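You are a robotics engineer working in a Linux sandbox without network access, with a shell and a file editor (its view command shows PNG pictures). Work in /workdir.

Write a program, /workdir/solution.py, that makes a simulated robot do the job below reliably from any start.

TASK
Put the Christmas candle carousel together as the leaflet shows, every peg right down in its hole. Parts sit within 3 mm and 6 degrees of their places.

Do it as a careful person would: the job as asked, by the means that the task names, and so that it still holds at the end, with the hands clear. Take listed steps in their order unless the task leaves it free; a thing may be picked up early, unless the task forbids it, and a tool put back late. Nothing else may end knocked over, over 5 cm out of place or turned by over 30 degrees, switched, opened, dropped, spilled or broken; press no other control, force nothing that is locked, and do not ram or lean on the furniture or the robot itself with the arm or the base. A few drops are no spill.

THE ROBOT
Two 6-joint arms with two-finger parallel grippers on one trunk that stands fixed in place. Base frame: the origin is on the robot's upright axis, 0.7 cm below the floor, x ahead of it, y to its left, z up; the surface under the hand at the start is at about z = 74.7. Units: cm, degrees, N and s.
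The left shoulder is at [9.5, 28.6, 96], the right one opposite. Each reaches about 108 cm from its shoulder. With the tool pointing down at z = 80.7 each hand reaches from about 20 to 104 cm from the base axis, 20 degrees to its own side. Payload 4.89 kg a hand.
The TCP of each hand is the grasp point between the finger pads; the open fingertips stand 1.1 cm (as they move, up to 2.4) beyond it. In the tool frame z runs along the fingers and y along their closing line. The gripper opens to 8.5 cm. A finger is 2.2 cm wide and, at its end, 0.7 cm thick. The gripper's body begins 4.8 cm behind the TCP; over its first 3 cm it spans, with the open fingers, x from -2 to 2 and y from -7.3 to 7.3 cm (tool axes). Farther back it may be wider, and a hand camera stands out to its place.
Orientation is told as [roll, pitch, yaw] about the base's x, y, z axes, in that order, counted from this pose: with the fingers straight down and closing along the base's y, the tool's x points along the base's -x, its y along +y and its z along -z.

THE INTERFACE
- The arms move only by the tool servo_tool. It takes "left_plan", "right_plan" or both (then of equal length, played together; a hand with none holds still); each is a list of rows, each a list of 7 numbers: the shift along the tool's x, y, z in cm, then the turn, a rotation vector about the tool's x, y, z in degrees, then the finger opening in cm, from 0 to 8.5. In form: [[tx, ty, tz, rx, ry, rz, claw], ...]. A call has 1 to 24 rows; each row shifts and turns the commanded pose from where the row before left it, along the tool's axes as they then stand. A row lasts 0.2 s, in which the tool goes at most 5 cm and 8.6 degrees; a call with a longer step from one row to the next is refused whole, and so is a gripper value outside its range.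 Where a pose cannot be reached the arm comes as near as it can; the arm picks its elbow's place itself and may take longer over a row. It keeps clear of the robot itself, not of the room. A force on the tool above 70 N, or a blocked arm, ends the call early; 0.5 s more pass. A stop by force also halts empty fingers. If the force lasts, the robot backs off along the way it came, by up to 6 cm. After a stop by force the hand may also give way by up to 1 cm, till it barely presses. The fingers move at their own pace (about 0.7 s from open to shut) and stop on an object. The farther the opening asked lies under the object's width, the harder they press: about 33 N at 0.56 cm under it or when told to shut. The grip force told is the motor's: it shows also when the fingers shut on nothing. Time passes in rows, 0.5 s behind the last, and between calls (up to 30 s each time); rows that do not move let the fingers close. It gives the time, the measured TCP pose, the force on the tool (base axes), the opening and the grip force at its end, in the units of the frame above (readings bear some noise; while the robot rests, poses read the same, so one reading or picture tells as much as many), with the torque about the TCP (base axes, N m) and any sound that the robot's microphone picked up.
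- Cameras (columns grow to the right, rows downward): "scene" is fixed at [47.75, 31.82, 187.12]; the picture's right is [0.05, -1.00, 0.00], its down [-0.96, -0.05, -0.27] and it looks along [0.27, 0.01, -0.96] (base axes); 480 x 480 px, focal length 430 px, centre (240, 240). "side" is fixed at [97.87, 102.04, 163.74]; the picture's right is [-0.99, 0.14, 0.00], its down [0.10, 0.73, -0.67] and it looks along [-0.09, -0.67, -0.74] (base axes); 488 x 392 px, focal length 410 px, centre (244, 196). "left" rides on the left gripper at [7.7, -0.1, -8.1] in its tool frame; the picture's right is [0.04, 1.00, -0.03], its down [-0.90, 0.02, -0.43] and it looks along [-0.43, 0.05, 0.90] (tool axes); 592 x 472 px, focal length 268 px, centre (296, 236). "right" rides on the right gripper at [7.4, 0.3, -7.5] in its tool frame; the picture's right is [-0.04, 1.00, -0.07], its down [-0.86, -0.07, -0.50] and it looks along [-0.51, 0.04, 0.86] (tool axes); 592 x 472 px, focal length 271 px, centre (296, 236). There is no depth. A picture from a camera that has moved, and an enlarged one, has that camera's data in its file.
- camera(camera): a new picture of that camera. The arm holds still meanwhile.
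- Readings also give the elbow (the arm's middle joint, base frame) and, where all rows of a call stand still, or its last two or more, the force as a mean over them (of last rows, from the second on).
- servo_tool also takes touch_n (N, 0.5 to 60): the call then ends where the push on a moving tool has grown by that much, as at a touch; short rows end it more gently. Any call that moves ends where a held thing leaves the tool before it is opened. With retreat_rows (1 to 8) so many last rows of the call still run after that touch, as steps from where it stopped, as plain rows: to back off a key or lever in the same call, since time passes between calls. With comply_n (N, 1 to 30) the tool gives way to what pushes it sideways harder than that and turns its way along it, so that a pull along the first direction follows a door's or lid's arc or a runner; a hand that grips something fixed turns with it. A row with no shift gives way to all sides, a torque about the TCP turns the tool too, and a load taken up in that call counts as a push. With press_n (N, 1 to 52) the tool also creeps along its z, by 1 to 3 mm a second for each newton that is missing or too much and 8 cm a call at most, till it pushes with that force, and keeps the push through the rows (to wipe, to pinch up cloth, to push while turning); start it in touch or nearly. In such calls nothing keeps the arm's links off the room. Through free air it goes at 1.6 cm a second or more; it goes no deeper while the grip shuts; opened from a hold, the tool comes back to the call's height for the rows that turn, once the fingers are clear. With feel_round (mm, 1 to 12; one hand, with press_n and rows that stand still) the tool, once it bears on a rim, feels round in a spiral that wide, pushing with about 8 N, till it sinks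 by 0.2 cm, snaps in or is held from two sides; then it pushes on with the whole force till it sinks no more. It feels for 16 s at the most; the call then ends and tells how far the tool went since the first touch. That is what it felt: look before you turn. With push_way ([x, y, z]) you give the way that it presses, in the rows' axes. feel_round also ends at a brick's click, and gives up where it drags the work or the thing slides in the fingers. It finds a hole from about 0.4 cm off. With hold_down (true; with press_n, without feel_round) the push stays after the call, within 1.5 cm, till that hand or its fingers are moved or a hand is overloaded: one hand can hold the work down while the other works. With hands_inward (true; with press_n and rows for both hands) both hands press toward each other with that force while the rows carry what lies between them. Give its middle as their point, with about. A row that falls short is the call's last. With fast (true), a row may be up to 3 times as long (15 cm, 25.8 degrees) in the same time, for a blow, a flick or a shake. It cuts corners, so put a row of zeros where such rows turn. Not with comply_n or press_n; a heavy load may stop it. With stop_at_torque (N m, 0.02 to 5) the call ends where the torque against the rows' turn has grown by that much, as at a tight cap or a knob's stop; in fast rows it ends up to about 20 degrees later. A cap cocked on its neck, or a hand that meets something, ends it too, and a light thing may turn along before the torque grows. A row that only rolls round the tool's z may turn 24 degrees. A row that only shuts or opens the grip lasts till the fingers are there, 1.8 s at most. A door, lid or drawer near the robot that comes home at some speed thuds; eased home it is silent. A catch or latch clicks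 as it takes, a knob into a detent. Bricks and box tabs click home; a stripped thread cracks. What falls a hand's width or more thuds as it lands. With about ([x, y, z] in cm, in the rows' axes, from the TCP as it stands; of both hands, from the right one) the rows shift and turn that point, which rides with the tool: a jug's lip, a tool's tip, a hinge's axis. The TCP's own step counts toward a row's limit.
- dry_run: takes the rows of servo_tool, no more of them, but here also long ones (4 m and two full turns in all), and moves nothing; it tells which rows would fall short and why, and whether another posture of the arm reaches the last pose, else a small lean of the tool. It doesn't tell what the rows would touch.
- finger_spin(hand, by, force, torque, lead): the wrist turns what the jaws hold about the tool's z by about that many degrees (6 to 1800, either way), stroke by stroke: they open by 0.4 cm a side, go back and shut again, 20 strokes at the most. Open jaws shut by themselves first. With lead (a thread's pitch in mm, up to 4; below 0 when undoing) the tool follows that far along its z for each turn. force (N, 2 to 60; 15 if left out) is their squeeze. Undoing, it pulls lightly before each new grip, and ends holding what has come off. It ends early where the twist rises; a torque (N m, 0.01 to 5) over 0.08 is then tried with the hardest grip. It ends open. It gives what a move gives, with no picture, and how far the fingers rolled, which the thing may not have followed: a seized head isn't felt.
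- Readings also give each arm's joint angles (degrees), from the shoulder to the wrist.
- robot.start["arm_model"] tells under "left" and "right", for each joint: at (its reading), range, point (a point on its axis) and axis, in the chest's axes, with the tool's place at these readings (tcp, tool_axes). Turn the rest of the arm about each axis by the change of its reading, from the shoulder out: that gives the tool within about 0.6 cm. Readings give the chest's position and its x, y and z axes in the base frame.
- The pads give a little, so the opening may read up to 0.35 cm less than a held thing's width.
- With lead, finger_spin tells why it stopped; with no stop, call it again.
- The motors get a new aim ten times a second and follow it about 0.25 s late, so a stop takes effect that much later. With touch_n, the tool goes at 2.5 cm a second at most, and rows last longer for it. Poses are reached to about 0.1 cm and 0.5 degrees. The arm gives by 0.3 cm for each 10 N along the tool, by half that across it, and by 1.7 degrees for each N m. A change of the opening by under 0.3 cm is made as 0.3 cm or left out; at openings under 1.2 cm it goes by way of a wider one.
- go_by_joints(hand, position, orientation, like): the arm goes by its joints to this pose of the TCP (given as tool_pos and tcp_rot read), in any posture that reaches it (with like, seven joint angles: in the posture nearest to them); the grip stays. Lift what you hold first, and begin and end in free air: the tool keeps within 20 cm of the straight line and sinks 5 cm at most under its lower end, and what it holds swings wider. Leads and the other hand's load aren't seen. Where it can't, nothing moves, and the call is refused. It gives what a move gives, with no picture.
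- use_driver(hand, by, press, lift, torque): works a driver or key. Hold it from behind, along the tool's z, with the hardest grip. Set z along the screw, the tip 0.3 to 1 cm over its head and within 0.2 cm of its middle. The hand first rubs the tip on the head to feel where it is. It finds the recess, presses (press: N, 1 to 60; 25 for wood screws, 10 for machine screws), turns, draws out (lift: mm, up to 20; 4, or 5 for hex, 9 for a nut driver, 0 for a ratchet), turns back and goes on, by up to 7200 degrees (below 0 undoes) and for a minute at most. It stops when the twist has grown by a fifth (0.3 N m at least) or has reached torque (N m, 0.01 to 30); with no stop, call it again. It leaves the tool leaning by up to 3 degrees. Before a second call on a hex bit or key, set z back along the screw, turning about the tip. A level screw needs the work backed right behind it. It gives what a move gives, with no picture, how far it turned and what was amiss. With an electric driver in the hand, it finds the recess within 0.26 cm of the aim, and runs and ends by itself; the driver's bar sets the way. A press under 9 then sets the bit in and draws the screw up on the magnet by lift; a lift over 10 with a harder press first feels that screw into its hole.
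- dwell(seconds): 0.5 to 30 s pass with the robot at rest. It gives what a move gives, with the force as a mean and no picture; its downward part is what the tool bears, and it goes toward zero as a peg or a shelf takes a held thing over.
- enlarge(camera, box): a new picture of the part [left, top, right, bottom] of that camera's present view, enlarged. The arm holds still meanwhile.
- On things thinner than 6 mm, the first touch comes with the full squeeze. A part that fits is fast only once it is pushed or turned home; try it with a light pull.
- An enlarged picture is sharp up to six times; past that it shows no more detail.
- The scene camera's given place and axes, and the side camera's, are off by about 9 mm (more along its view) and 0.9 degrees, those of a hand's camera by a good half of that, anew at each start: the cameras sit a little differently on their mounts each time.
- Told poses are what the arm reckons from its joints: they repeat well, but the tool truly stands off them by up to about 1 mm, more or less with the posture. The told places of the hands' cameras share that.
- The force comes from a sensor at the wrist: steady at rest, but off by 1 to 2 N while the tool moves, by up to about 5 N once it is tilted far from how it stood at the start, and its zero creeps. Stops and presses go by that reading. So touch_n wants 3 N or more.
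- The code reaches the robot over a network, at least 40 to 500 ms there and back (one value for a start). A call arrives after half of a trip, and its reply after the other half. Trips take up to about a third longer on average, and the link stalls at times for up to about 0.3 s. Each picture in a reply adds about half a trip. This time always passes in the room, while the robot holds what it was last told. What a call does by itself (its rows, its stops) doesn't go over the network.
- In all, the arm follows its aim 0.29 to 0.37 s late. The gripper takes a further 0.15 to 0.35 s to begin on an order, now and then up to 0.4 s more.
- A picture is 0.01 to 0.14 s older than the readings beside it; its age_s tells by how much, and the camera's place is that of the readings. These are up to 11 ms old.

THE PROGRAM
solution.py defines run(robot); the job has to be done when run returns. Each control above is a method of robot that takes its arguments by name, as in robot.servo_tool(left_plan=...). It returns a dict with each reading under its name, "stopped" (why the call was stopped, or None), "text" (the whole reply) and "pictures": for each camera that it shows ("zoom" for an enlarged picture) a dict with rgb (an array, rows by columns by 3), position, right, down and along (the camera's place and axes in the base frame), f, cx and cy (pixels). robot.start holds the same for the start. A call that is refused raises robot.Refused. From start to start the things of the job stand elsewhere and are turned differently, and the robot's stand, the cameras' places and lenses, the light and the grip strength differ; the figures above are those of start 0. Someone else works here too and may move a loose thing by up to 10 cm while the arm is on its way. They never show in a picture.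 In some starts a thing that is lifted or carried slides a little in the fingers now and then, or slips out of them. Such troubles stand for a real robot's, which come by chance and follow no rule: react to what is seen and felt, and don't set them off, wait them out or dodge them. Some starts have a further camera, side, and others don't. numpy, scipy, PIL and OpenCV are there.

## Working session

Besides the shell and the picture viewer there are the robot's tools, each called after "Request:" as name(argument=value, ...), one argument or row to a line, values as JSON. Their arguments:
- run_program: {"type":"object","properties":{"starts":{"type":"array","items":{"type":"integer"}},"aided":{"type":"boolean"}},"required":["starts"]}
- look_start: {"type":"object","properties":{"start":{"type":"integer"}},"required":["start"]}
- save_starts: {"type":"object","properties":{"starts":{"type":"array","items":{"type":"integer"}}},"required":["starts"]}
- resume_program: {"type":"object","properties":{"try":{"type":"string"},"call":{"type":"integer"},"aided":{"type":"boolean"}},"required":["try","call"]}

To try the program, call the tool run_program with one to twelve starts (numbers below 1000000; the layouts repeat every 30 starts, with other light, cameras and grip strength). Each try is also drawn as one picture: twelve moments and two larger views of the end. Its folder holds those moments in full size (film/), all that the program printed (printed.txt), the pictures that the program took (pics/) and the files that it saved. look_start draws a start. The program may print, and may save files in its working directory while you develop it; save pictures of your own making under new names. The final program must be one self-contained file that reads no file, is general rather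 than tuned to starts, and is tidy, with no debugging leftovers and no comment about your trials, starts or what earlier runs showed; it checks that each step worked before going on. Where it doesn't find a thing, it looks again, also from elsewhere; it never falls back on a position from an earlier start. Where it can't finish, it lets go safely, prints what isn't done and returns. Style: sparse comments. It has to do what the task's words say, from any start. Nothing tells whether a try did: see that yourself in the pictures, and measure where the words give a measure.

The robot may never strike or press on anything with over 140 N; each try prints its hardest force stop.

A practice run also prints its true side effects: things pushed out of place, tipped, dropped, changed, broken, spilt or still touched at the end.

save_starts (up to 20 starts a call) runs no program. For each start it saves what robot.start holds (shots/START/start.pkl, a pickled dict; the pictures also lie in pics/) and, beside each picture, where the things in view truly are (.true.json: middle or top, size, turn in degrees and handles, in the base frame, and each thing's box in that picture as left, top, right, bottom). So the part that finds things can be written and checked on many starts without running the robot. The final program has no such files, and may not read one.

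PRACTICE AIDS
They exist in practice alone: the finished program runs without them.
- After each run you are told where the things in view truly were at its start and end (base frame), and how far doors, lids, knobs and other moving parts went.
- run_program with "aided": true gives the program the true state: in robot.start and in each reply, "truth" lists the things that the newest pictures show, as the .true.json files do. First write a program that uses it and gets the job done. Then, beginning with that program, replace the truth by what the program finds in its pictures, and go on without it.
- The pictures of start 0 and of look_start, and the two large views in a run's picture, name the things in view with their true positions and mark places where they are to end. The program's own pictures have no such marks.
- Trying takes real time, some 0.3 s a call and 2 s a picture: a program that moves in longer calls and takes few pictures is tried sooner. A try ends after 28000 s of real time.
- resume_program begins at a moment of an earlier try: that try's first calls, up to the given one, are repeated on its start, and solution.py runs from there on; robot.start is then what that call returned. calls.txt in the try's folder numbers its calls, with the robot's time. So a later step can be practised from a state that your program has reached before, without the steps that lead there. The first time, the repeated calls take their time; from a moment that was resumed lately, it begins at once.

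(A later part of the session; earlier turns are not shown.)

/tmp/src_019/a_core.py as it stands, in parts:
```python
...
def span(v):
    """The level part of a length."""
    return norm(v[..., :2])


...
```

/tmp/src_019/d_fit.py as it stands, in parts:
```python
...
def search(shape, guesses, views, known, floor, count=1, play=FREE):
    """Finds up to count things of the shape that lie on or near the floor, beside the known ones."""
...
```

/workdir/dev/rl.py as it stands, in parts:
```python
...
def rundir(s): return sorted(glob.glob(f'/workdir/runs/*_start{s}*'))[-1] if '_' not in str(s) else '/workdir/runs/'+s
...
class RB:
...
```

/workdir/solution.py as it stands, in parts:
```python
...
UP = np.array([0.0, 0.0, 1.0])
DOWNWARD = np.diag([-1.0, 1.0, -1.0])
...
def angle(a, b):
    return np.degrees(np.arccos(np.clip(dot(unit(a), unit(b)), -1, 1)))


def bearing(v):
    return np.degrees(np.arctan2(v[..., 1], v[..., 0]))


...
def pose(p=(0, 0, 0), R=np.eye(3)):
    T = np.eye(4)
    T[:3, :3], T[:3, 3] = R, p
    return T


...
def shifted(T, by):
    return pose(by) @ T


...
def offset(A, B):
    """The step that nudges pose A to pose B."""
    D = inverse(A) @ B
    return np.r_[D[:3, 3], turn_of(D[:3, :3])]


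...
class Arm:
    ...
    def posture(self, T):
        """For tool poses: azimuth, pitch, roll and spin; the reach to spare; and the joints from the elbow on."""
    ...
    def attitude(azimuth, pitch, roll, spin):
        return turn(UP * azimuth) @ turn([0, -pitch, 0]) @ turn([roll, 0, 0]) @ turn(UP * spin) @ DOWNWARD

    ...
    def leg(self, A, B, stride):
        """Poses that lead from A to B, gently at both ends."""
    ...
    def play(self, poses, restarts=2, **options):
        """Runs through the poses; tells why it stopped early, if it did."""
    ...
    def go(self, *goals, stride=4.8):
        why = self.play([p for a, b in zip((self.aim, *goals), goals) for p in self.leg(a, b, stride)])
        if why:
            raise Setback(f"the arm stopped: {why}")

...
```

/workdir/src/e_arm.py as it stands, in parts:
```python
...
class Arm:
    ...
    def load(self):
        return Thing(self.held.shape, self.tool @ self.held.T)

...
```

```bash
cd /workdir && cat dev/t10.py && cat dev/rl.py; ls dev
```

```text
from rl import *
d=rundir(179); rb=RB(d); R=np.random.default_rng(int(sys.argv[1]))
for n in range(int(sys.argv[2])):
    l=R.choice([0,1,2,3,8,9,10,13,14,15,16,20,22,24,27]); kind=['pillar','candle'][n%2]
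    j=Job(rb); b=j.bench=mkbench(pickle.load(open(f'/workdir/dev/lay{l}.pkl','rb')))
    def go(T): j.helper.tool=T
    j.helper.go=go; j.post_helper()
    for k in STEPS:
        b.loose=[p for p in b.loose if p.kind!=k]
        for p in PLACES:
            if p[0]==k: b.seated[p]=b.seat(p)
        if k==kind: break
    sh=b.shapes[kind]; r=sh.points[:,0].max(); y=R.choice([-6.72,0,6.72],p=[.5,.4,.1])*b.scale; off=R.choice([-1,1,0.3]); a=R.uniform(-6,6)*(abs(off)<1)+180*R.integers(2)
    x=R.uniform(-34,-19); part=Thing(sh,b.mat.T@pose([x,y+off*(2.0*b.scale-r),r])@spun(a)@pose(R=turn([0,90,0]))@pose(-sh.centre)); b.loose.append(part)
    out=[]; j.park=lambda p,a=0:out.append('park '+p.kind+('*' if p is part else '')); j.survey=lambda:None
    j.arm.travel=j.arm.creep=lambda *a,**k:None; push=j.push
    j.push=lambda th,tool,w,step:push(th,tool,w,step) or out.append('push %s tip %s tilt %.0f'%((step@b.mat.T[:3,:3]).round(1),(apply(inverse(b.mat.T)@tool,UP*fingertip(0))-[x,y,0]).round(2),angle(tool[:3,2],-UP)))
    t0=time.time()
    try: j.make_room(part)
    except Setback as e: out.append(str(e))
    print(l,kind,'x %.0f y %.0f off %.1f'%(x,y,off),*out,'%.0fs'%(time.time()-t0))
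    if 'gripped' in out[0]: print('    ',[(p.kind[:4],*apply(inverse(b.mat.T),p.centre)[:2].round().tolist(),round(angle(p.axis,UP))) for p in b.loose if abs(apply(inverse(b.mat.T),p.centre)[1]-y)<5 and p.kind not in('fan','roof')],apply(inverse(b.mat.T),b.base.centre).round())
from common import *
def rundir(s): return sorted(glob.glob(f'/workdir/runs/*_start{s}*'))[-1] if '_' not in str(s) else '/workdir/runs/'+s
def rview(d,n):
    r=pickle.load(open(f'{d}/views/{n:03d}.pkl','rb')); return View(cv2.imdecode(r['jpg'],1),r['T'],r['f'],r['centre'],cv2.imdecode(r['valid'],0),r['doubt']),r
def fits(d):
    f=open(d+'/fits.pkl','rb'); L=[]
    while 1:
        try: L.append(pickle.load(f))
        except EOFError: return L
def mkbench(r):
    T=dict(r['things']); b=Bench(T['base'],r['scale']); b.mat=Thing(b.shapes['mat'],T['mat']); b.leaflet=Thing(Shape('leaflet',LEAFLET),T['leaflet']) if 'leaflet' in T else None
    b.seated=dict(r['seated']); b.loose=[Thing(b.shapes[k],t) for k,t in r['things'][len(b.fixtures)+len(b.seated):]]; return b
class RB:
    def __init__(s,d): s.start=pickle.load(open(d+'/start.pkl','rb'))
if __name__=='__main__':
    d=rundir(sys.argv[1]); F=fits(d); ims=[]; W=int(os.environ.get('W',592))
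    for n in map(int,sys.argv[2:]):
        v,r=rview(d,n); b=mkbench(r); hand=Thing(gripper(round(r['width']*10)),r['tool']); things=b.things+([hand] if r['cam']!='left' else [])
        if r['held']: things.append(Thing(b.shapes[r['held'][0]],r['tool']@r['held'][1]))
        for call,who,kind,T,ids,Ts in F:
            if n in ids and who!='aligned' and who!='check':
                v=v.moved(Ts[ids.index(n)])
                if kind=='group':
                    D=T@inverse(b.base.T)
                    for t in [things[0]]+things[len(b.fixtures):len(b.fixtures)+len(b.seated)]: t.T=D@t.T
                else: min([t for t in things if t.kind==kind],key=lambda t:norm(t.T[:3,3]-T[:3,3])).T=T
        im=draw(v,things) if not os.environ.get('RAW') else v.rgb.copy()
        if r['cam']=='right': im=im[::-1,::-1].copy()
        im=cv2.resize(im,(W,W*im.shape[0]//im.shape[1]),interpolation=cv2.INTER_AREA); cv2.putText(im,str(n),(4,16),0,.5,(255,0,255),1); ims.append(im)
    H=max(i.shape[0] for i in ims); ims=[np.pad(i,((0,H-i.shape[0]),(0,0),(0,0))) for i in ims]; c=int(os.environ.get('C',3))
    save('v/a.png',[ims[i:i+c] for i in range(0,len(ims),c)])
basic.py
cal0.py
cal1.py
col.py
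collect.py
cols.py
common.py
data.py
ed.py
lay0.pkl
lay1.pkl
lay10.pkl
lay13.pkl
lay14.pkl
lay15.pkl
lay16.pkl
lay2.pkl
lay20.pkl
lay22.pkl
lay24.pkl
lay27.pkl
lay3.pkl
lay8.pkl
lay9.pkl
log.py
param.py
replay.py
rl.py
show.py
sum.py
sv.py
t1.py
t10.py
t2.py
t3.py
t4.py
t5.py
t6.py
t7.py
t8.py
t9.py
x_drag.py
x_drop.py
x_first.py
x_order.py
zoomfit.py
```

```bash
cd /workdir && for s in 187 205; do d=$(ls -d runs/021_start$s*); echo == $d; grep -n "SETBACK" $d/log.txt | cut -c1-900 | grep -v "test drop" | head -12; done; python3 - <<'E'
import pickle,numpy as np
np.set_printoptions(suppress=True,precision=2)
s=pickle.load(open('/workdir/shots/0/start.pkl','rb'))
for k,v in s['arm_model']['left'].items(): print(k,np.array(v))
E
```

```text
== runs/021_start187
276:[487 836 1280] !! SETBACK the arm stopped: it fell short time_s: 836.3 left_tool_pos: [37.25, 22.79, 88.23] left_tcp_rot: [-33.9, 7.3, 43.7] left_ft_force: [0.5, -0.8, -1.5] left_moment: [0.01, -0.03, 0.02] left_width: 8.5 left_grip_force: 0.0 left_joint angles: [-14.4, -18.7, 0.0, 159.2, 152.9, 57.5, 35.2] left_elbow: [-7.0, 37.89, 136.31] left hand out of reach, approached as far as the arm can: row 13 (row 13: the arm would meet the robot's body; short by 1.7 cm and 0.0 degrees) right_tool_pos: [46.26, -26.78, 107.67] right_tcp_rot: [0.8, -48.6, 55.2] right_ft_force: [1.4, -2.1, -1.1] right_moment: [0.31, 0.09, 0.21] right_width: 1.72 right_grip_force: 0.1 right_joint angles: [-26.2, -28.8, 0.0, 135.2, 114.8, 41.9, -78.0] right_elbow: [-12.12, -32.3, 133.22] left joints allow a turn about the tool's z of: [210.0, -140.0] chest position: [0.02, 0.0, 95.99] chest axes: [[1.0, 0.0001
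284:[527 891 1349] !! SETBACK the arm stopped: it fell short time_s: 891.4 left_tool_pos: [41.36, 14.76, 80.56] left_tcp_rot: [-8.2, 28.9, 45.8] left_ft_force: [-0.6, -0.1, -1.6] left_moment: [-0.08, -0.04, 0.04] left_width: 3.51 left_grip_force: 0.1 left_joint angles: [4.3, 15.7, 0.0, 132.1, 134.9, 62.7, 49.1] left_elbow: [17.4, 40.41, 136.9] right_tool_pos: [46.25, -26.81, 107.68] right_tcp_rot: [0.8, -48.6, 55.2] right_ft_force: [1.1, -2.2, -0.6] right_moment: [0.29, 0.13, 0.2] right_width: 1.76 right_grip_force: 0.1 right_joint angles: [-26.2, -28.8, 0.0, 135.1, 114.8, 41.9, -78.0] right_elbow: [-12.01, -32.3, 133.31] left joints allow a turn about the tool's z of: [220.0, -120.0] chest position: [-0.0, -0.01, 95.99] chest axes: [[1.0, -0.0001, 0.0], [0.0001, 1.0, -0.0001], [0.0, 0.0001, 1.0]]
== runs/021_start205
240:[436 598 1052] !! SETBACK the holder is no longer where it was 
300:[562 746 1297] !! SETBACK the arm stopped: it fell short time_s: 745.5 left_tool_pos: [34.45, -0.48, 84.18] left_tcp_rot: [34.1, 61.6, -144.3] left_ft_force: [3.3, 0.4, 4.1] left_moment: [-0.01, 0.74, -0.1] left_width: 0.75 left_grip_force: 84.7 left_joint angles: [63.0, 46.3, 0.0, 129.8, 224.6, 143.6, -127.6] left_elbow: [19.28, 14.31, 125.28] left hand out of reach, approached as far as the arm can: row 9 (row 9: the arm would meet the robot's body; short by 0.1 cm and 6.0 degrees) right_tool_pos: [44.43, -27.4, 108.54] right_tcp_rot: [5.9, -51.1, 56.6] right_ft_force: [0.0, 0.4, -0.3] right_moment: [-0.01, 0.08, -0.01] right_width: 1.8 right_grip_force: 0.0 right_joint angles: [-30.8, -29.8, 0.0, 131.8, 95.7, 38.9, -93.2] right_elbow: [-11.79, -30.6, 132.89] left joints allow a turn about the tool's z of: [40.0, -300.0] chest position: [0.01, -0.01, 96.0] chest axes: [[1.0, 0.0, 0
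302:[563 747 1300] !! SETBACK the arm stopped: it fell short time_s: 747.1 left_tool_pos: [34.45, -0.47, 84.29] left_tcp_rot: [33.0, 62.0, -145.7] left_ft_force: [3.2, 0.4, 3.3] left_moment: [0.04, 0.65, -0.11] left_width: 0.75 left_grip_force: 85.1 left_joint angles: [63.0, 46.2, 0.0, 129.9, 224.8, 143.4, -128.7] left_elbow: [19.3, 14.31, 125.38] left hand out of reach, approached as far as the arm can: row 3 (row 3: the arm would meet the robot's body; short by 0.0 cm and 7.0 degrees) right_tool_pos: [44.43, -27.4, 108.54] right_tcp_rot: [5.9, -51.1, 56.6] right_ft_force: [0.0, 0.4, -0.2] right_moment: [0.0, 0.07, -0.02] right_width: 1.8 right_grip_force: 0.1 right_joint angles: [-30.8, -29.8, 0.0, 131.8, 95.7, 38.9, -93.2] right_elbow: [-11.79, -30.6, 132.89] left joints allow a turn about the tool's z of: [40.0, -300.0] chest position: [0.01, -0.01, 96.0] chest axes: [[1.0, 0.0, 0.0]
304:[564 749 1303] !! SETBACK the arm stopped: it fell short time_s: 748.6 left_tool_pos: [34.44, -0.48, 84.29] left_tcp_rot: [33.0, 62.0, -145.7] left_ft_force: [3.3, 0.5, 3.3] left_moment: [0.02, 0.65, -0.12] left_width: 0.75 left_grip_force: 84.4 left_joint angles: [63.0, 46.2, 0.0, 129.9, 224.8, 143.4, -128.7] left_elbow: [19.3, 14.31, 125.38] left hand out of reach, approached as far as the arm can: row 2 (row 2: the arm would meet the robot's body; short by 0.0 cm and 6.0 degrees) right_tool_pos: [44.43, -27.4, 108.54] right_tcp_rot: [5.9, -51.1, 56.6] right_ft_force: [0.0, 0.4, -0.3] right_moment: [0.0, 0.07, -0.02] right_width: 1.8 right_grip_force: 0.1 right_joint angles: [-30.8, -29.8, 0.0, 131.8, 95.7, 38.9, -93.2] right_elbow: [-11.79, -30.6, 132.89] left joints allow a turn about the tool's z of: [40.0, -300.0] chest position: [0.01, -0.01, 96.0] chest axes: [[1.0, 0.0, 0.0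]
306:[565 750 1306] !! SETBACK the arm stopped: it fell short time_s: 750.1 left_tool_pos: [34.44, -0.48, 84.29] left_tcp_rot: [33.0, 62.0, -145.7] left_ft_force: [3.0, 0.4, 3.5] left_moment: [0.03, 0.67, -0.1] left_width: 0.75 left_grip_force: 84.8 left_joint angles: [63.0, 46.2, 0.0, 129.9, 224.8, 143.4, -128.7] left_elbow: [19.3, 14.31, 125.38] left hand out of reach, approached as far as the arm can: row 2 (row 2: the arm would meet the robot's body; short by 0.0 cm and 6.0 degrees) right_tool_pos: [44.43, -27.4, 108.54] right_tcp_rot: [5.9, -51.1, 56.6] right_ft_force: [0.1, 0.4, -0.1] right_moment: [-0.01, 0.07, -0.02] right_width: 1.8 right_grip_force: 0.1 right_joint angles: [-30.8, -29.8, 0.0, 131.8, 95.7, 38.9, -93.2] right_elbow: [-11.79, -30.6, 132.89] left joints allow a turn about the tool's z of: [40.0, -300.0] chest position: [0.01, -0.01, 96.0] chest axes: [[1.0, 0.0, 0.0
308:[566 752 1308] !! SETBACK the arm stopped: it fell short time_s: 751.5 left_tool_pos: [34.44, -0.48, 84.29] left_tcp_rot: [33.0, 62.0, -145.7] left_ft_force: [3.3, 0.6, 3.4] left_moment: [0.02, 0.65, -0.13] left_width: 0.75 left_grip_force: 84.2 left_joint angles: [63.0, 46.2, 0.0, 129.9, 224.8, 143.4, -128.7] left_elbow: [19.3, 14.31, 125.38] left hand out of reach, approached as far as the arm can: row 2 (row 2: the arm would meet the robot's body; short by 0.0 cm and 6.0 degrees) right_tool_pos: [44.43, -27.4, 108.54] right_tcp_rot: [5.9, -51.1, 56.6] right_ft_force: [0.0, 0.3, -0.3] right_moment: [0.01, 0.07, 0.0] right_width: 1.8 right_grip_force: 0.1 right_joint angles: [-30.8, -29.8, 0.0, 131.8, 95.7, 38.9, -93.2] right_elbow: [-11.79, -30.6, 132.89] left joints allow a turn about the tool's z of: [40.0, -300.0] chest position: [0.01, -0.01, 96.0] chest axes: [[1.0, 0.0, 0.0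],
310:[567 753 1311] !! SETBACK the arm stopped: it fell short time_s: 753.0 left_tool_pos: [34.44, -0.48, 84.29] left_tcp_rot: [33.0, 62.0, -145.7] left_ft_force: [3.0, 0.2, 3.2] left_moment: [0.05, 0.62, -0.07] left_width: 0.75 left_grip_force: 84.5 left_joint angles: [63.0, 46.2, 0.0, 129.9, 224.8, 143.4, -128.7] left_elbow: [19.3, 14.31, 125.38] left hand out of reach, approached as far as the arm can: row 2 (row 2: the arm would meet the robot's body; short by 0.0 cm and 6.0 degrees) right_tool_pos: [44.43, -27.4, 108.54] right_tcp_rot: [5.9, -51.1, 56.6] right_ft_force: [0.0, 0.5, -0.2] right_moment: [-0.02, 0.07, -0.02] right_width: 1.8 right_grip_force: 0.1 right_joint angles: [-30.8, -29.8, 0.0, 131.8, 95.7, 38.9, -93.2] right_elbow: [-11.79, -30.6, 132.89] left joints allow a turn about the tool's z of: [40.0, -300.0] chest position: [0.01, -0.01, 96.0] chest axes: [[1.0, 0.0, 0.
312:[568 754 1313] !! SETBACK the arm stopped: it fell short time_s: 754.4 left_tool_pos: [34.44, -0.48, 84.29] left_tcp_rot: [33.0, 62.0, -145.7] left_ft_force: [3.5, 0.5, 3.2] left_moment: [0.03, 0.64, -0.12] left_width: 0.75 left_grip_force: 85.1 left_joint angles: [63.0, 46.2, 0.0, 129.9, 224.8, 143.4, -128.7] left_elbow: [19.3, 14.31, 125.38] left hand out of reach, approached as far as the arm can: row 2 (row 2: the arm would meet the robot's body; short by 0.0 cm and 6.0 degrees) right_tool_pos: [44.43, -27.4, 108.54] right_tcp_rot: [5.9, -51.1, 56.6] right_ft_force: [0.0, 0.6, -0.3] right_moment: [-0.01, 0.07, -0.02] right_width: 1.8 right_grip_force: 0.0 right_joint angles: [-30.8, -29.8, 0.0, 131.8, 95.7, 38.9, -93.2] right_elbow: [-11.79, -30.6, 132.89] left joints allow a turn about the tool's z of: [40.0, -300.0] chest position: [0.01, -0.01, 96.0] chest axes: [[1.0, 0.0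, 0.
314:[569 756 1316] !! SETBACK the arm stopped: it fell short time_s: 755.9 left_tool_pos: [34.45, -0.48, 84.29] left_tcp_rot: [33.0, 62.0, -145.7] left_ft_force: [3.1, 0.4, 3.5] left_moment: [0.03, 0.66, -0.09] left_width: 0.75 left_grip_force: 84.2 left_joint angles: [63.0, 46.2, 0.0, 129.9, 224.8, 143.4, -128.7] left_elbow: [19.3, 14.31, 125.38] left hand out of reach, approached as far as the arm can: row 2 (row 2: the arm would meet the robot's body; short by 0.0 cm and 6.0 degrees) right_tool_pos: [44.43, -27.4, 108.54] right_tcp_rot: [5.9, -51.1, 56.6] right_ft_force: [-0.1, 0.5, -0.2] right_moment: [-0.02, 0.07, -0.01] right_width: 1.8 right_grip_force: 0.1 right_joint angles: [-30.8, -29.8, 0.0, 131.8, 95.7, 38.9, -93.2] right_elbow: [-11.79, -30.6, 132.89] left joints allow a turn about the tool's z of: [40.0, -300.0] chest position: [0.01, -0.01, 96.0] chest axes: [[1.0, 0.0, 0
316:[570 757 1319] !! SETBACK the arm stopped: it fell short time_s: 757.4 left_tool_pos: [34.45, -0.48, 84.29] left_tcp_rot: [33.0, 62.0, -145.7] left_ft_force: [3.2, 0.7, 3.2] left_moment: [0.01, 0.63, -0.15] left_width: 0.75 left_grip_force: 84.5 left_joint angles: [63.0, 46.2, 0.0, 129.9, 224.8, 143.4, -128.7] left_elbow: [19.3, 14.31, 125.38] left hand out of reach, approached as far as the arm can: row 2 (row 2: the arm would meet the robot's body; short by 0.0 cm and 6.0 degrees) right_tool_pos: [44.43, -27.4, 108.54] right_tcp_rot: [5.9, -51.1, 56.6] right_ft_force: [-0.1, 0.5, -0.4] right_moment: [0.01, 0.07, -0.02] right_width: 1.8 right_grip_force: 0.1 right_joint angles: [-30.8, -29.8, 0.0, 131.8, 95.7, 38.9, -93.2] right_elbow: [-11.79, -30.6, 132.89] left joints allow a turn about the tool's z of: [40.0, -300.0] chest position: [0.01, -0.01, 96.0] chest axes: [[1.0, 0.0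, 0.
318:[571 759 1321] !! SETBACK the arm stopped: it fell short time_s: 758.9 left_tool_pos: [34.44, -0.48, 84.29] left_tcp_rot: [33.0, 62.0, -145.7] left_ft_force: [3.2, 0.6, 3.4] left_moment: [0.02, 0.65, -0.13] left_width: 0.75 left_grip_force: 84.8 left_joint angles: [63.0, 46.2, 0.0, 129.9, 224.8, 143.4, -128.7] left_elbow: [19.3, 14.31, 125.38] left hand out of reach, approached as far as the arm can: row 2 (row 2: the arm would meet the robot's body; short by 0.0 cm and 6.0 degrees) right_tool_pos: [44.43, -27.4, 108.54] right_tcp_rot: [5.9, -51.1, 56.6] right_ft_force: [-0.1, 0.5, -0.3] right_moment: [-0.01, 0.07, -0.02] right_width: 1.8 right_grip_force: 0.0 right_joint angles: [-30.8, -29.8, 0.0, 131.8, 95.7, 38.9, -93.2] right_elbow: [-11.79, -30.6, 132.89] left joints allow a turn about the tool's z of: [40.0, -300.0] chest position: [0.01, -0.01, 96.0] chest axes: [[1.0, 0.0, 0
at [-14.64   3.65   0.   100.59 104.25  89.99 -14.66]
range [[-170.  170.]
 [ -95.  112.]
 [   0.    0.]
 [   2.  164.]
 [ -66.  273.]
 [-170.  170.]
 [-175.  175.]]
point [[ 6.   42.    0.  ]
 [ 9.49 28.65  0.  ]
 [ 9.49 28.65  0.  ]
 [ 8.79 42.01 42.41]
 [45.55 51.61 32.77]
 [48.76 39.32 32.77]
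 [58.44 41.85 22.78]]
axis [[ 0.    0.   -1.  ]
 [-0.25  0.97  0.  ]
 [ 0.    0.    0.  ]
 [-0.25  0.97  0.  ]
 [ 0.25 -0.97  0.  ]
 [ 0.97  0.25  0.  ]
 [-0.    0.    1.  ]]
slides [False False False False False False False]
tcp [58.45 41.85  8.57]
tool_axes [[-1.  0. -0.]
 [ 0.  1. -0.]
 [ 0. -0. -1.]]
```

```bash
cd /workdir && d=$(ls -d runs/021_start187*); ls $d; sed -n '270,292p' $d/log.txt | cut -c1-220; sed -n '485,490p;522,530p' $d/calls.txt | cut -c1-300; grep -n "fell short" runs/0*/log.txt | cut -c1-110 | grep -v start205
```

```text
calls.txt
film
film.png
fits.pkl
log.txt
pics
printed.txt
solution.py
start.pkl
survey100.pkl
survey221.pkl
survey312.pkl
survey409.pkl
survey455.pkl
survey523.pkl
survey54.pkl
survey563.pkl
survey611.pkl
survey721.pkl
survey767.pkl
survey829.pkl
survey874.pkl
survey924.pkl
views
[482 823 1258]    fit find_held holder [130, 131] d [ 0.02 -0.01 -0.02] [0.3 3.  0. ] sup 0.74 shown 1.32
[482 823 1258]    fit find_held holder [130, 131] d [ 0.02 -0.01 -0.02] [0.  0.3 0. ] sup 0.70 shown 1.32
[482 823 1258] press_in   
[484 828 1268]    servo {'touch_n': 6} stopped in row 8 ( F [-0.9, -0.1, -0.6] w 1.83
[484 828 1268]    -> True off [0.01 0.03 0.05] q [ 19. -20. -28.  52.]
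[485 830 1273] take holder@[40.3 13.5 74.8] t45 
[487 836 1280] !! SETBACK the arm stopped: it fell short time_s: 836.3 left_tool_pos: [37.25, 22.79, 88.23] left_tcp_rot: [-33.9, 7.3, 43.7] left_ft_force: [0.5, -0.8, -1.5] left_moment: [0.01, -0.03, 0.02] left_width: 8
[487 836 1280] survey
[523 875 1330]    fit find_base group [132, 133, 134, 135, 136, 137, 138] d [ 0.02  0.12 -0.01] [ 0.1  0.  -0. ] sup 0.79 shown 6.61
[523 875 1330] find_parts 
[523 875 1333]    views [132, 133, 134, 135, 136, 137, 138] scale 0.980 base@[83.3 32.3 75.8] t0 mat z 74.82 seated 12 loose 7 roof@[88.8 55.9 76. ] t1 m0.70; fan@[110.2  57.6  77.1] t0 m0.71; candle@[70.7 20.  77.8] t0 
[523 875 1333] move_base
[523 875 1334] take holder@[40.3 13.6 74.8] t45 
[526 887 1345]    fit examine holder [139, 140] d [ 0.01 -0.08 -0.02] [1.3 1.8 0. ] sup 0.80 shown 1.98
[527 891 1349] !! SETBACK the arm stopped: it fell short time_s: 891.4 left_tool_pos: [41.36, 14.76, 80.56] left_tcp_rot: [-8.2, 28.9, 45.8] left_ft_force: [-0.6, -0.1, -1.6] left_moment: [-0.08, -0.04, 0.04] left_width:
[527 891 1349] survey
[563 930 1397]    fit find_base group [141, 142, 143, 144, 145, 146, 147] d [0.   0.02 0.01] [0.1 0.  0. ] sup 0.78 shown 6.61
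[563 930 1397] find_parts 
[563 930 1400]    views [141, 142, 143, 144, 145, 146, 147] scale 0.980 base@[83.3 32.4 75.8] t0 mat z 74.82 seated 12 loose 7 roof@[88.8 55.9 76.1] t1 m0.70; fan@[110.2  57.6  77.1] t0 m0.72; candle@[70.7 20.  77.8] t1 
[563 930 1400] move_base
[563 930 1401] take holder@[40.3 13.6 74.8] t45 
[566 943 1412]    fit examine holder [148, 149] d [ 0.02 -0.07 -0.03] [ 0.8  1.7 -0. ] sup 0.80 shown 1.98
[568 948 1417]    fit take holder [148, 149, 150] d [-0.02 -0.    0.01] [-0.6  0.4  0. ] sup 0.80 shown 2.98
485 829.5 s servo_tool
486 832.7 s servo_tool
487 836.3 s servo_tool
488 840.7 s servo_tool
489 841.1 s enlarge
490 841.7 s enlarge
522 876.1 s enlarge
523 876.7 s enlarge
524 887.4 s servo_tool
525 887.8 s enlarge
526 888.4 s enlarge
527 891.4 s servo_tool
528 895.5 s servo_tool
529 895.9 s enlarge
530 896.5 s enlarge
runs/012_start60/log.txt:17:[65 104 134] !! SETBACK the arm stopped: it fell short
runs/012_start73/log.txt:17:[65 88 121] !! SETBACK the arm stopped: it fell short
runs/014_start76/log.txt:649:[1002 1333 2862] !! SETBACK the arm stopped: it fell short time_s: 1333.1 left_to
runs/014_start80/log.txt:32:[76 132 192] !! SETBACK the arm stopped: it fell short time_s: 132.0 left_tool_pos
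runs/014_start80/log.txt:82:[200 318 437] !! SETBACK the arm stopped: it fell short time_s: 318.1 left_tool_po
runs/014_start80/log.txt:84:[201 320 440] !! SETBACK the arm stopped: it fell short time_s: 319.7 left_tool_po
runs/014_start80/log.txt:86:[202 321 442] !! SETBACK the arm stopped: it fell short time_s: 321.3 left_tool_po
runs/014_start80/log.txt:88:[203 323 445] !! SETBACK the arm stopped: it fell short time_s: 322.9 left_tool_po
runs/014_start80/log.txt:90:[204 324 448] !! SETBACK the arm stopped: it fell short time_s: 324.4 left_tool_po
runs/014_start80/log.txt:92:[205 326 451] !! SETBACK the arm stopped: it fell short time_s: 326.1 left_tool_po
runs/021_start187/log.txt:276:[487 836 1280] !! SETBACK the arm stopped: it fell short time_s: 836.3 left_tool
runs/021_start187/log.txt:284:[527 891 1349] !! SETBACK the arm stopped: it fell short time_s: 891.4 left_tool
```

```bash
cd /workdir && sed -n '/^class Camera/,/^def /p' src/c_view.py && cat > dev/x_cramp.py <<'E'

def run(robot):
    import pickle
    a=Arm(robot,'left'); h=Arm(robot,'right'); h.go(pose((40,-75,109),DOWNWARD)); a.go(pose((58,30,104),DOWNWARD))
    R=np.random.default_rng(); out=[]
    while len(out)<700:
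        p=R.uniform([25,-15,77],[65,75,112]); q=R.uniform([-60,-62,-160],[60,62,160]); az=bearing(p-a.shoulder)
        for _ in range(20):
            T=pose(p,Arm.attitude(az,*q)); az=.5*az+.5*a.posture(T)[0][0]
        an,sp,J=a.posture(T)
        if sp<1 or abs(an[1:]-q).max()>3 or angle(T[:3,2],-UP)>76: continue
        try: r=robot.dry_run(left_plan=[[*offset(a.aim,T).tolist(),8.5]])
        except robot.Refused as e: print(e); continue
        out.append((T,r['text']))
    pickle.dump(out,open('dry.pkl','wb'))
    print(out[0][1])
    A=pose((37.25,22.79,88.23+14),Rotation.from_euler('xyz',[-33.9,7.3,43.7],degrees=True).as_matrix()@DOWNWARD)
    B=pose((41.36,14.76,80.56+14),Rotation.from_euler('xyz',[-8.2,28.9,45.8],degrees=True).as_matrix()@DOWNWARD)
    for T in (shifted(A,[5,0,0]),B,shifted(A,[2,0,0]),B):
        for k in range(3):
            w=a.play(a.leg(a.aim,T,4.8) if k==0 else [a.aim]); print(k,w,offset(T,a.tool).round(2))
E
cat src/*.py dev/x_cramp.py > solution.py
```

```text
class Camera:
    def __init__(self, robot, name, arm=None, doubt=0.04):
        self.robot, self.name, self.arm, self.doubt = robot, name, arm, doubt
        picture = robot.start["pictures"][name]
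        self.lens = View(picture["rgb"], camera_pose(picture), picture["f"], (picture["cx"], picture["cy"]), None)
        self.mount = inverse(arm.tool) @ self.lens.T if arm else None
        self.error = np.eye(4)

    def shoot(self, points=None, zoom=None):
        """A view that holds the points: one enlarged picture or, at a given zoom, as many as it takes."""
        size = self.lens.size
        low, high = 0 * size, size
        if points is not None:
            T = self.arm.tool @ self.mount if self.arm else self.lens.T
            pixels = np.clip(self.lens.moved(T @ self.error).project(points), 0, size)
            low, high = pixels.min(0), pixels.max(0)
        tile = np.ceil(size / (zoom or min(6, (size / np.maximum(high - low, 1)).min())))
        count = np.maximum(np.ceil((high - low) / tile - 0.1), 1)
        first = np.clip(np.round((low + high - count * tile) / 2), 0, np.maximum(size - count * tile, 0))
        tiles = [self.robot.enlarge(camera=self.name, box=[int(v) for v in (*corner, *(corner + tile))])["pictures"]["zoom"]
                 for corner in np.minimum(first + grid(*map(np.arange, count)) * tile, size - tile)]
        centres = np.array([(t["cx"], t["cy"]) for t in tiles])
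        corners = np.round(centres.max(0) - centres).astype(int)
        height, width = tiles[0]["rgb"].shape[:2]
        rgb = np.zeros((corners[:, 1].max() + height, corners[:, 0].max() + width, 3), np.uint8)
        for t, (x, y) in zip(tiles, corners):
            rgb[y:y + height, x:x + width] = t["rgb"]
        valid = np.pad(np.ones(np.subtract(rgb.shape[:2], 6), np.uint8), 3)
        view = View(rgb, camera_pose(tiles[-1]) @ self.error, tiles[0]["f"], centres.max(0) - 0.5, valid, self.doubt)
        if self.arm:
            self.arm.tool = camera_pose(tiles[-1]) @ inverse(self.mount)
            for piece in self.arm.hand.shape.pieces[:7]:
                ring = cv2.convexHull(np.int32(view.project(apply(self.arm.tool, piece.points))))
                cv2.fillConvexPoly(valid, ring, 0)
                cv2.polylines(valid, [ring], True, 0, int(view.f / 60))
        return view


def dark_spots(view, z):
```

Request:
run_program(
  starts=[187,205],
  aided=true,
)

```text
start 187: the program ran to its end; ended at 308 s after 714 calls; force stops 0; side effects: none; picture: runs/022_start187/film.png
truly, at the start (base frame, cm): carousel fan middle [110.2, 57.5, 77.3], turned 6.0 degrees; carousel roof middle [88.9, 55.8, 76.2], turned -40.0 degrees; snowman turntable middle [100.5, 46.9, 83.1], turned -138.0 degrees; carousel base middle [83.3, 32.3, 75.9], turned -125.0 degrees; carousel pillar middle [73.6, 16.5, 80.8], turned 150.0 degrees; candle holder middle [66.8, 30.3, 76.3], turned 7.0 degrees; carousel candle middle [70.8, 20.0, 78.1], turned 80.0 degrees; wooden fir tree middle [72.5, 37.2, 78.0], turned -76.0 degrees; carousel pillar middle [70.2, 10.7, 81.0], turned 53.0 degrees; candle holder middle [50.4, 27.8, 74.9], turned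 -150.0 degrees; carousel candle middle [66.5, 13.3, 78.1], turned 171.0 degrees; wooden fir tree middle [60.9, 17.1, 78.0], turned -96.0 degrees; carousel pillar middle [66.1, 4.1, 80.8], turned -11.0 degrees; candle holder middle [39.1, 11.6, 75.1], turned 128.0 degrees; carousel candle middle [58.4, 11.6, 78.1], turned -59.0 degrees; wooden fir tree middle [56.3, 32.1, 76.8], turned -87.0 degrees
truly, at the end (base frame, cm): carousel fan middle [110.2, 57.5, 77.3], turned 6.0 degrees; carousel roof middle [88.9, 55.8, 76.2], turned -40.0 degrees; snowman turntable middle [100.5, 46.9, 83.1], turned -138.0 degrees; carousel base middle [83.3, 32.3, 75.9], turned -125.0 degrees; carousel pillar middle [73.6, 16.5, 80.8], turned 150.0 degrees; candle holder middle [66.8, 30.3, 76.3], turned 7.0 degrees; carousel candle middle [70.8, 20.0, 78.1], turned 80.0 degrees; wooden fir tree middle [72.5, 37.2, 78.0], turned -76.0 degrees; carousel pillar middle [70.2, 10.7, 81.0], turned 53.0 degrees; candle holder middle [50.4, 27.8, 74.9], turned -150.0 degrees; carousel candle middle [66.5, 13.3, 78.1], turned 171.0 degrees; wooden fir tree middle [60.9, 17.1, 78.0], turned -96.0 degrees; carousel pillar middle [66.1, 4.1, 80.8], turned -11.0 degrees; candle holder middle [39.1, 11.6, 75.1], turned 128.0 degrees; carousel candle middle [58.4, 11.6, 78.1], turned -59.0 degrees; wooden fir tree middle [56.3, 32.1, 76.8], turned -87.0 degrees
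left hand would fall short: row 1 (row 1: joint 6 at its end (1 is at the shoulder); short by 5.5 cm and 30.0 degrees; another posture of the arm reaches the last pose)
0 None [-0.   -0.02  0.02  0.07 -0.06  0.28]
1 None [ 0.   -0.02 -0.   -0.04  0.    0.36]
2 None [ 0.   -0.02 -0.   -0.04  0.    0.36]
0 None [ 0.02  0.02 -0.02 -0.   -0.12 -0.16]
1 None [-0.01 -0.   -0.02  0.2  -0.12 -0.16]
2 None [-0.01 -0.   -0.02  0.2  -0.12 -0.16]
0 None [-0.03 -0.06 -0.03 -0.07 -0.11 -0.16]
1 None [-0.03 -0.06  0.01 -0.17 -0.11 -0.16]
2 None [-0.03 -0.06  0.01 -0.17 -0.11 -0.16]
0 None [ 0.01 -0.03  0.01  0.05  0.09 -0.1 ]
1 None [-0.01 -0.    0.04 -0.05 -0.01 -0.09]
2 None [-0.01 -0.    0.04 -0.05 -0.01 -0.09]

start 205: the program ran to its end; ended at 121 s after 714 calls; force stops 0; side effects: none; picture: runs/022_start205/film.png
truly, at the start (base frame, cm): carousel fan middle [102.1, 55.6, 76.6], turned -84.0 degrees; carousel roof middle [84.7, 47.7, 75.4], turned 158.0 degrees; snowman turntable middle [94.8, 34.8, 82.5], turned 27.0 degrees; carousel base middle [78.1, 29.3, 75.2], turned -131.0 degrees; carousel pillar middle [72.1, 12.9, 80.4], turned 85.0 degrees; candle holder middle [66.4, 36.4, 75.5], turned -10.0 degrees; carousel candle middle [67.0, 17.3, 77.4], turned 77.0 degrees; wooden fir tree middle [45.9, 6.7, 77.3], turned -10.0 degrees; carousel pillar middle [67.6, 7.9, 80.4], turned -131.0 degrees; candle holder middle [53.9, 27.2, 75.5], turned 57.0 degrees; carousel candle middle [60.9, 13.9, 77.4], turned -115.0 degrees; wooden fir tree middle [36.2, 8.3, 76.1], turned 5.0 degrees; carousel pillar middle [63.2, 2.8, 80.4], turned -153.0 degrees; candle holder middle [40.6, 4.4, 74.1], turned -51.0 degrees; carousel candle middle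 [58.2, 7.2, 77.4], turned 89.0 degrees; wooden fir tree middle [61.4, 29.6, 77.3], turned 159.0 degrees
truly, at the end (base frame, cm): carousel fan middle [102.1, 55.6, 76.6], turned -84.0 degrees; carousel roof middle [84.7, 47.7, 75.4], turned 158.0 degrees; snowman turntable middle [94.8, 34.8, 82.5], turned 27.0 degrees; carousel base middle [78.1, 29.3, 75.2], turned -131.0 degrees; carousel pillar middle [72.1, 12.9, 80.4], turned 85.0 degrees; candle holder middle [66.4, 36.4, 75.5], turned -10.0 degrees; carousel candle middle [67.0, 17.3, 77.4], turned 77.0 degrees; wooden fir tree middle [45.9, 6.7, 77.3], turned -10.0 degrees; carousel pillar middle [67.6, 7.9, 80.4], turned -131.0 degrees; candle holder middle [53.9, 27.2, 75.5], turned 57.0 degrees; carousel candle middle [60.9, 13.9, 77.4], turned -115.0 degrees; wooden fir tree middle [36.2, 8.3, 76.1], turned 5.0 degrees; carousel pillar middle [63.2, 2.8, 80.4], turned -153.0 degrees; candle holder middle [40.6, 4.4, 74.1], turned -51.0 degrees; carousel candle middle [58.2, 7.2, 77.4], turned 89.0 degrees; wooden fir tree middle [61.4, 29.6, 77.3], turned 159.0 degrees
left hand would fall short: row 1 (row 1: the arm would meet the robot's body; short by 14.4 cm and 51.0 degrees; no clear posture reaches the last pose from here; it does with the tool turned by [-12.0, -7.0, -7.0] degrees about the base axes)
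0 None [-0.    0.02  0.02  0.09 -0.11  0.19]
1 None [-0.    0.02  0.02  0.07 -0.06  0.28]
2 None [-0.    0.02  0.02  0.07 -0.06  0.28]
0 None [-0.    0.04  0.02  0.1  -0.2   0.03]
1 None [-0.02  0.05  0.01  0.3  -0.2   0.03]
2 None [-0.02  0.04  0.    0.3  -0.2   0.03]
0 None [-0.04  0.04  0.04  0.07  0.03  0.22]
1 None [-0.03  0.03  0.06 -0.03  0.11  0.16]
2 None [-0.03  0.03  0.06 -0.03  0.11  0.16]
0 None [-0.05  0.04  0.06 -0.1  -0.    0.  ]
1 None [-0.04  0.05  0.08  0.    0.    0.  ]
2 None [-0.05  0.04  0.06  0.    0.    0.  ]
```

```bash
cd /workdir/dev && cat > t11.py <<'E'
from rl import *
import re,collections
rows=[]
for s in (187,205):
    d=rundir('022_start%d'%s); a=Arm(RB(rundir('021_start%d'%s)),'left')
    for T,txt in pickle.load(open(d+'/dry.pkl','rb')):
        an,sp,J=a.posture(T)
        m=re.search(r'row 1: ([^;]*);',txt); k=(m.group(1)[:25] if m else 'ok')+(' |noclear' if 'no clear' in txt else ' |other' if 'another posture' in txt else '')
        rows.append((k,T,an,J,a.shoulder,txt))
print(collections.Counter(r[0] for r in rows))
def feats(r):
    k,T,an,J,sh,_=r
    return np.r_[span(J[1]-sh),span(J[2]-sh),span(J[3]-sh),span(J[1:]).min(),J[1:,0].min(),an,T[:3,3]]
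body=[r for r in rows if 'meet' in r[0]]; ok=[r for r in rows if r[0]=='ok']
F=np.array([feats(r) for r in body]); G=np.array([feats(r) for r in ok])
for nm,test in dict(a=lambda F:F[:,0]>24,b=lambda F:(F[:,0]>24)&(F[:,4]>18),c=lambda F:(F[:,0]>20)&(F[:,3]>22),d=lambda F:(F[:,0]>18)&(F[:,3]>20),e=lambda F:(F[:,0]>24)&(F[:,3]>24)).items(): print(nm,test(F).sum(),len(F),test(G).sum(),len(G))
np.set_printoptions(suppress=True,linewidth=200,precision=0)
for r,f in zip(body,F):
    if f[0]>18 and f[3]>20: print(f,r[0][25:],re.search(r'short by [^;)]*',r[5]).group(0))
E
python3 t11.py | head -70
```

```text
Counter({'ok': 1183, 'the arm would meet the ro |noclear': 116, 'joint 6 at its end (1 is  |other': 64, 'the arm would meet the ro |other': 33, 'joint 6 at its end (1 is  |noclear': 3, 'the arm would meet the ot |noclear': 1})
a 16 150 955 1183
b 12 150 891 1183
c 13 150 981 1183
d 14 150 1025 1183
e 12 150 887 1183
[ 57.  59.  68.  47.  47. -32. -19.  62.  52.  64.  15. 104.]  |noclear short by 1.5 cm and 6.0 degrees
[ 57.  59.  69.  48.  48. -32. -12.  57.  63.  64.  14.  89.]  |noclear short by 0.5 cm and 1.0 degrees
[ 61.  62.  70.  24.  14. -71. -41.  44. 134.  28. -11. 103.]  |noclear short by 3.6 cm and 5.0 degrees
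[ 49.  51.  57.  21.  19. -60.  56.  59.  35.  45. -11.  85.]  |noclear short by 0.9 cm and 1.0 degrees
[ 36.  38.  46.  64.  38.  27. -36.  58.  52.  35.  65.  83.]  |noclear short by 1.9 cm and 3.0 degrees
[ 25.  28.  37.  24.  17. -38.  24.  60. 114.  41.  24.  77.]  |noclear short by 1.3 cm and 4.0 degrees
[39. 41. 50. 68. 40. 30. 12. 58. 43. 47. 74. 80.]  |noclear short by 0.7 cm and 1.0 degrees
[  65.   67.   77.   41.   37.  -51.    6.   61. -130.   60.  -13.   83.]  |noclear short by 6.0 cm and 22.0 degrees
[  36.   39.   48.   59.   41.   15.  -10.   59. -139.   47.   60.  107.]  |noclear short by 1.3 cm and 5.0 degrees
[  43.   45.   55.   62.   49.    8.   -1.   58. -129.   58.   57.  109.]  |noclear short by 1.0 cm and 5.0 degrees
[ 47.  49.  59.  30.  30. -45.  -9.  61.  68.  51.   9.  84.]  |noclear short by 2.9 cm and 6.0 degrees
[ 50.  52.  60.  75.  53.  21.  33.  60. -97.  64.  73. 108.]  |noclear short by 1.0 cm and 2.0 degrees
[ 39.  42.  50.  49.  43.  -8.  32.  61.  78.  60.  42. 101.]  |noclear short by 0.8 cm and 6.0 degrees
[  52.   53.   61.   25.   24.  -56.   39.   61. -144.   50.  -10.  101.]  |noclear short by 8.6 cm and 38.0 degrees
```

```bash
cd /workdir/dev && cat >> t11.py <<'E'
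print('roll>44')
for lo in range(44,62,2):
    print(lo,[(int(f[8])) for f in F if lo<=f[7]<lo+2 and f[0]>18 and f[3]>20],'ok',sorted(int(f[8]) for f in G if lo<=f[7]<lo+2))
print('near shoulder',sorted(F[(F[:,7]<55)&(F[:,3]>25),0].round())[-12:])
print('near trunk',sorted(F[(F[:,7]<55)&(F[:,0]>20),3].round())[-12:])
print('ok near trunk',sorted(G[:,3].round())[:12])
E
python3 t11.py | sed -n '/roll>44/,$p'; cd ..; grep -ho "q \[[^]]*\]" runs/01[7-9]*/log.txt runs/02[01]*/log.txt | tr -d 'q[].' | awk '{print int($3/5)*5}' | sort -n | uniq -c | tr '\n' ';'
```

```text
roll>44
44 [] ok [-157, -143, -134, -129, -128, -120, -118, -114, -111, -28, -18, -12, -7, -7, 16, 17, 50, 87, 89, 102, 109, 113, 127]
46 [] ok [-87, -73, -65, -52, -45, -45, -40, -16, -6, 7, 18, 26, 40, 52, 57, 90, 114]
48 [] ok [-158, -121, -94, -92, -82, -73, -59, -32, -30, -4, 2, 34, 37, 101, 103, 115, 120, 134]
50 [] ok [-73, -72, -63, -44, -37, -32, -14, 12, 47, 71, 119, 140, 153]
52 [] ok [-150, -128, -108, -91, -72, -67, -51, -36, -29, -19, -9, -9, 6, 26, 69, 73, 75, 77, 83, 83, 92, 97, 107, 116, 145]
54 [] ok [-117, -113, -112, -102, -80, -74, -67, -54, -18, -2, 10, 43, 75, 83, 84, 135, 135, 138]
56 [62] ok [-113, -103, -86, -71, -47, -45, -17, -10, 6, 10, 18, 37, 90, 108, 139, 142]
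58 [35, 51, 113, 42, -139, -129, -96] ok [-120, -93, -75, -70, -70, -57, -48, -32, -21, 7, 11, 12, 72, 86, 114, 121, 137, 139]
60 [52, -130, 67, 78, -143] ok [-90, -76, -41, -35, -32, -28, -21, -19, -12, 92, 96, 118, 137, 148]
near shoulder [np.float64(12.0), np.float64(13.0), np.float64(13.0), np.float64(14.0), np.float64(14.0), np.float64(14.0), np.float64(14.0), np.float64(15.0), np.float64(15.0), np.float64(15.0), np.float64(16.0), np.float64(17.0)]
near trunk [np.float64(17.0), np.float64(24.0)]
ok near trunk [np.float64(7.0), np.float64(7.0), np.float64(8.0), np.float64(8.0), np.float64(9.0), np.float64(11.0), np.float64(11.0), np.float64(11.0), np.float64(11.0), np.float64(12.0), np.float64(13.0), np.float64(13.0)]
      1 -55;      1 -40;      5 -35;      9 -30;     20 -25;     32 -20;      7 -15;     18 -10;    107 -5;    860 0;     78 5;     14 10;      3 15;     15 20;      4 25;      7 30;      6 35;
```

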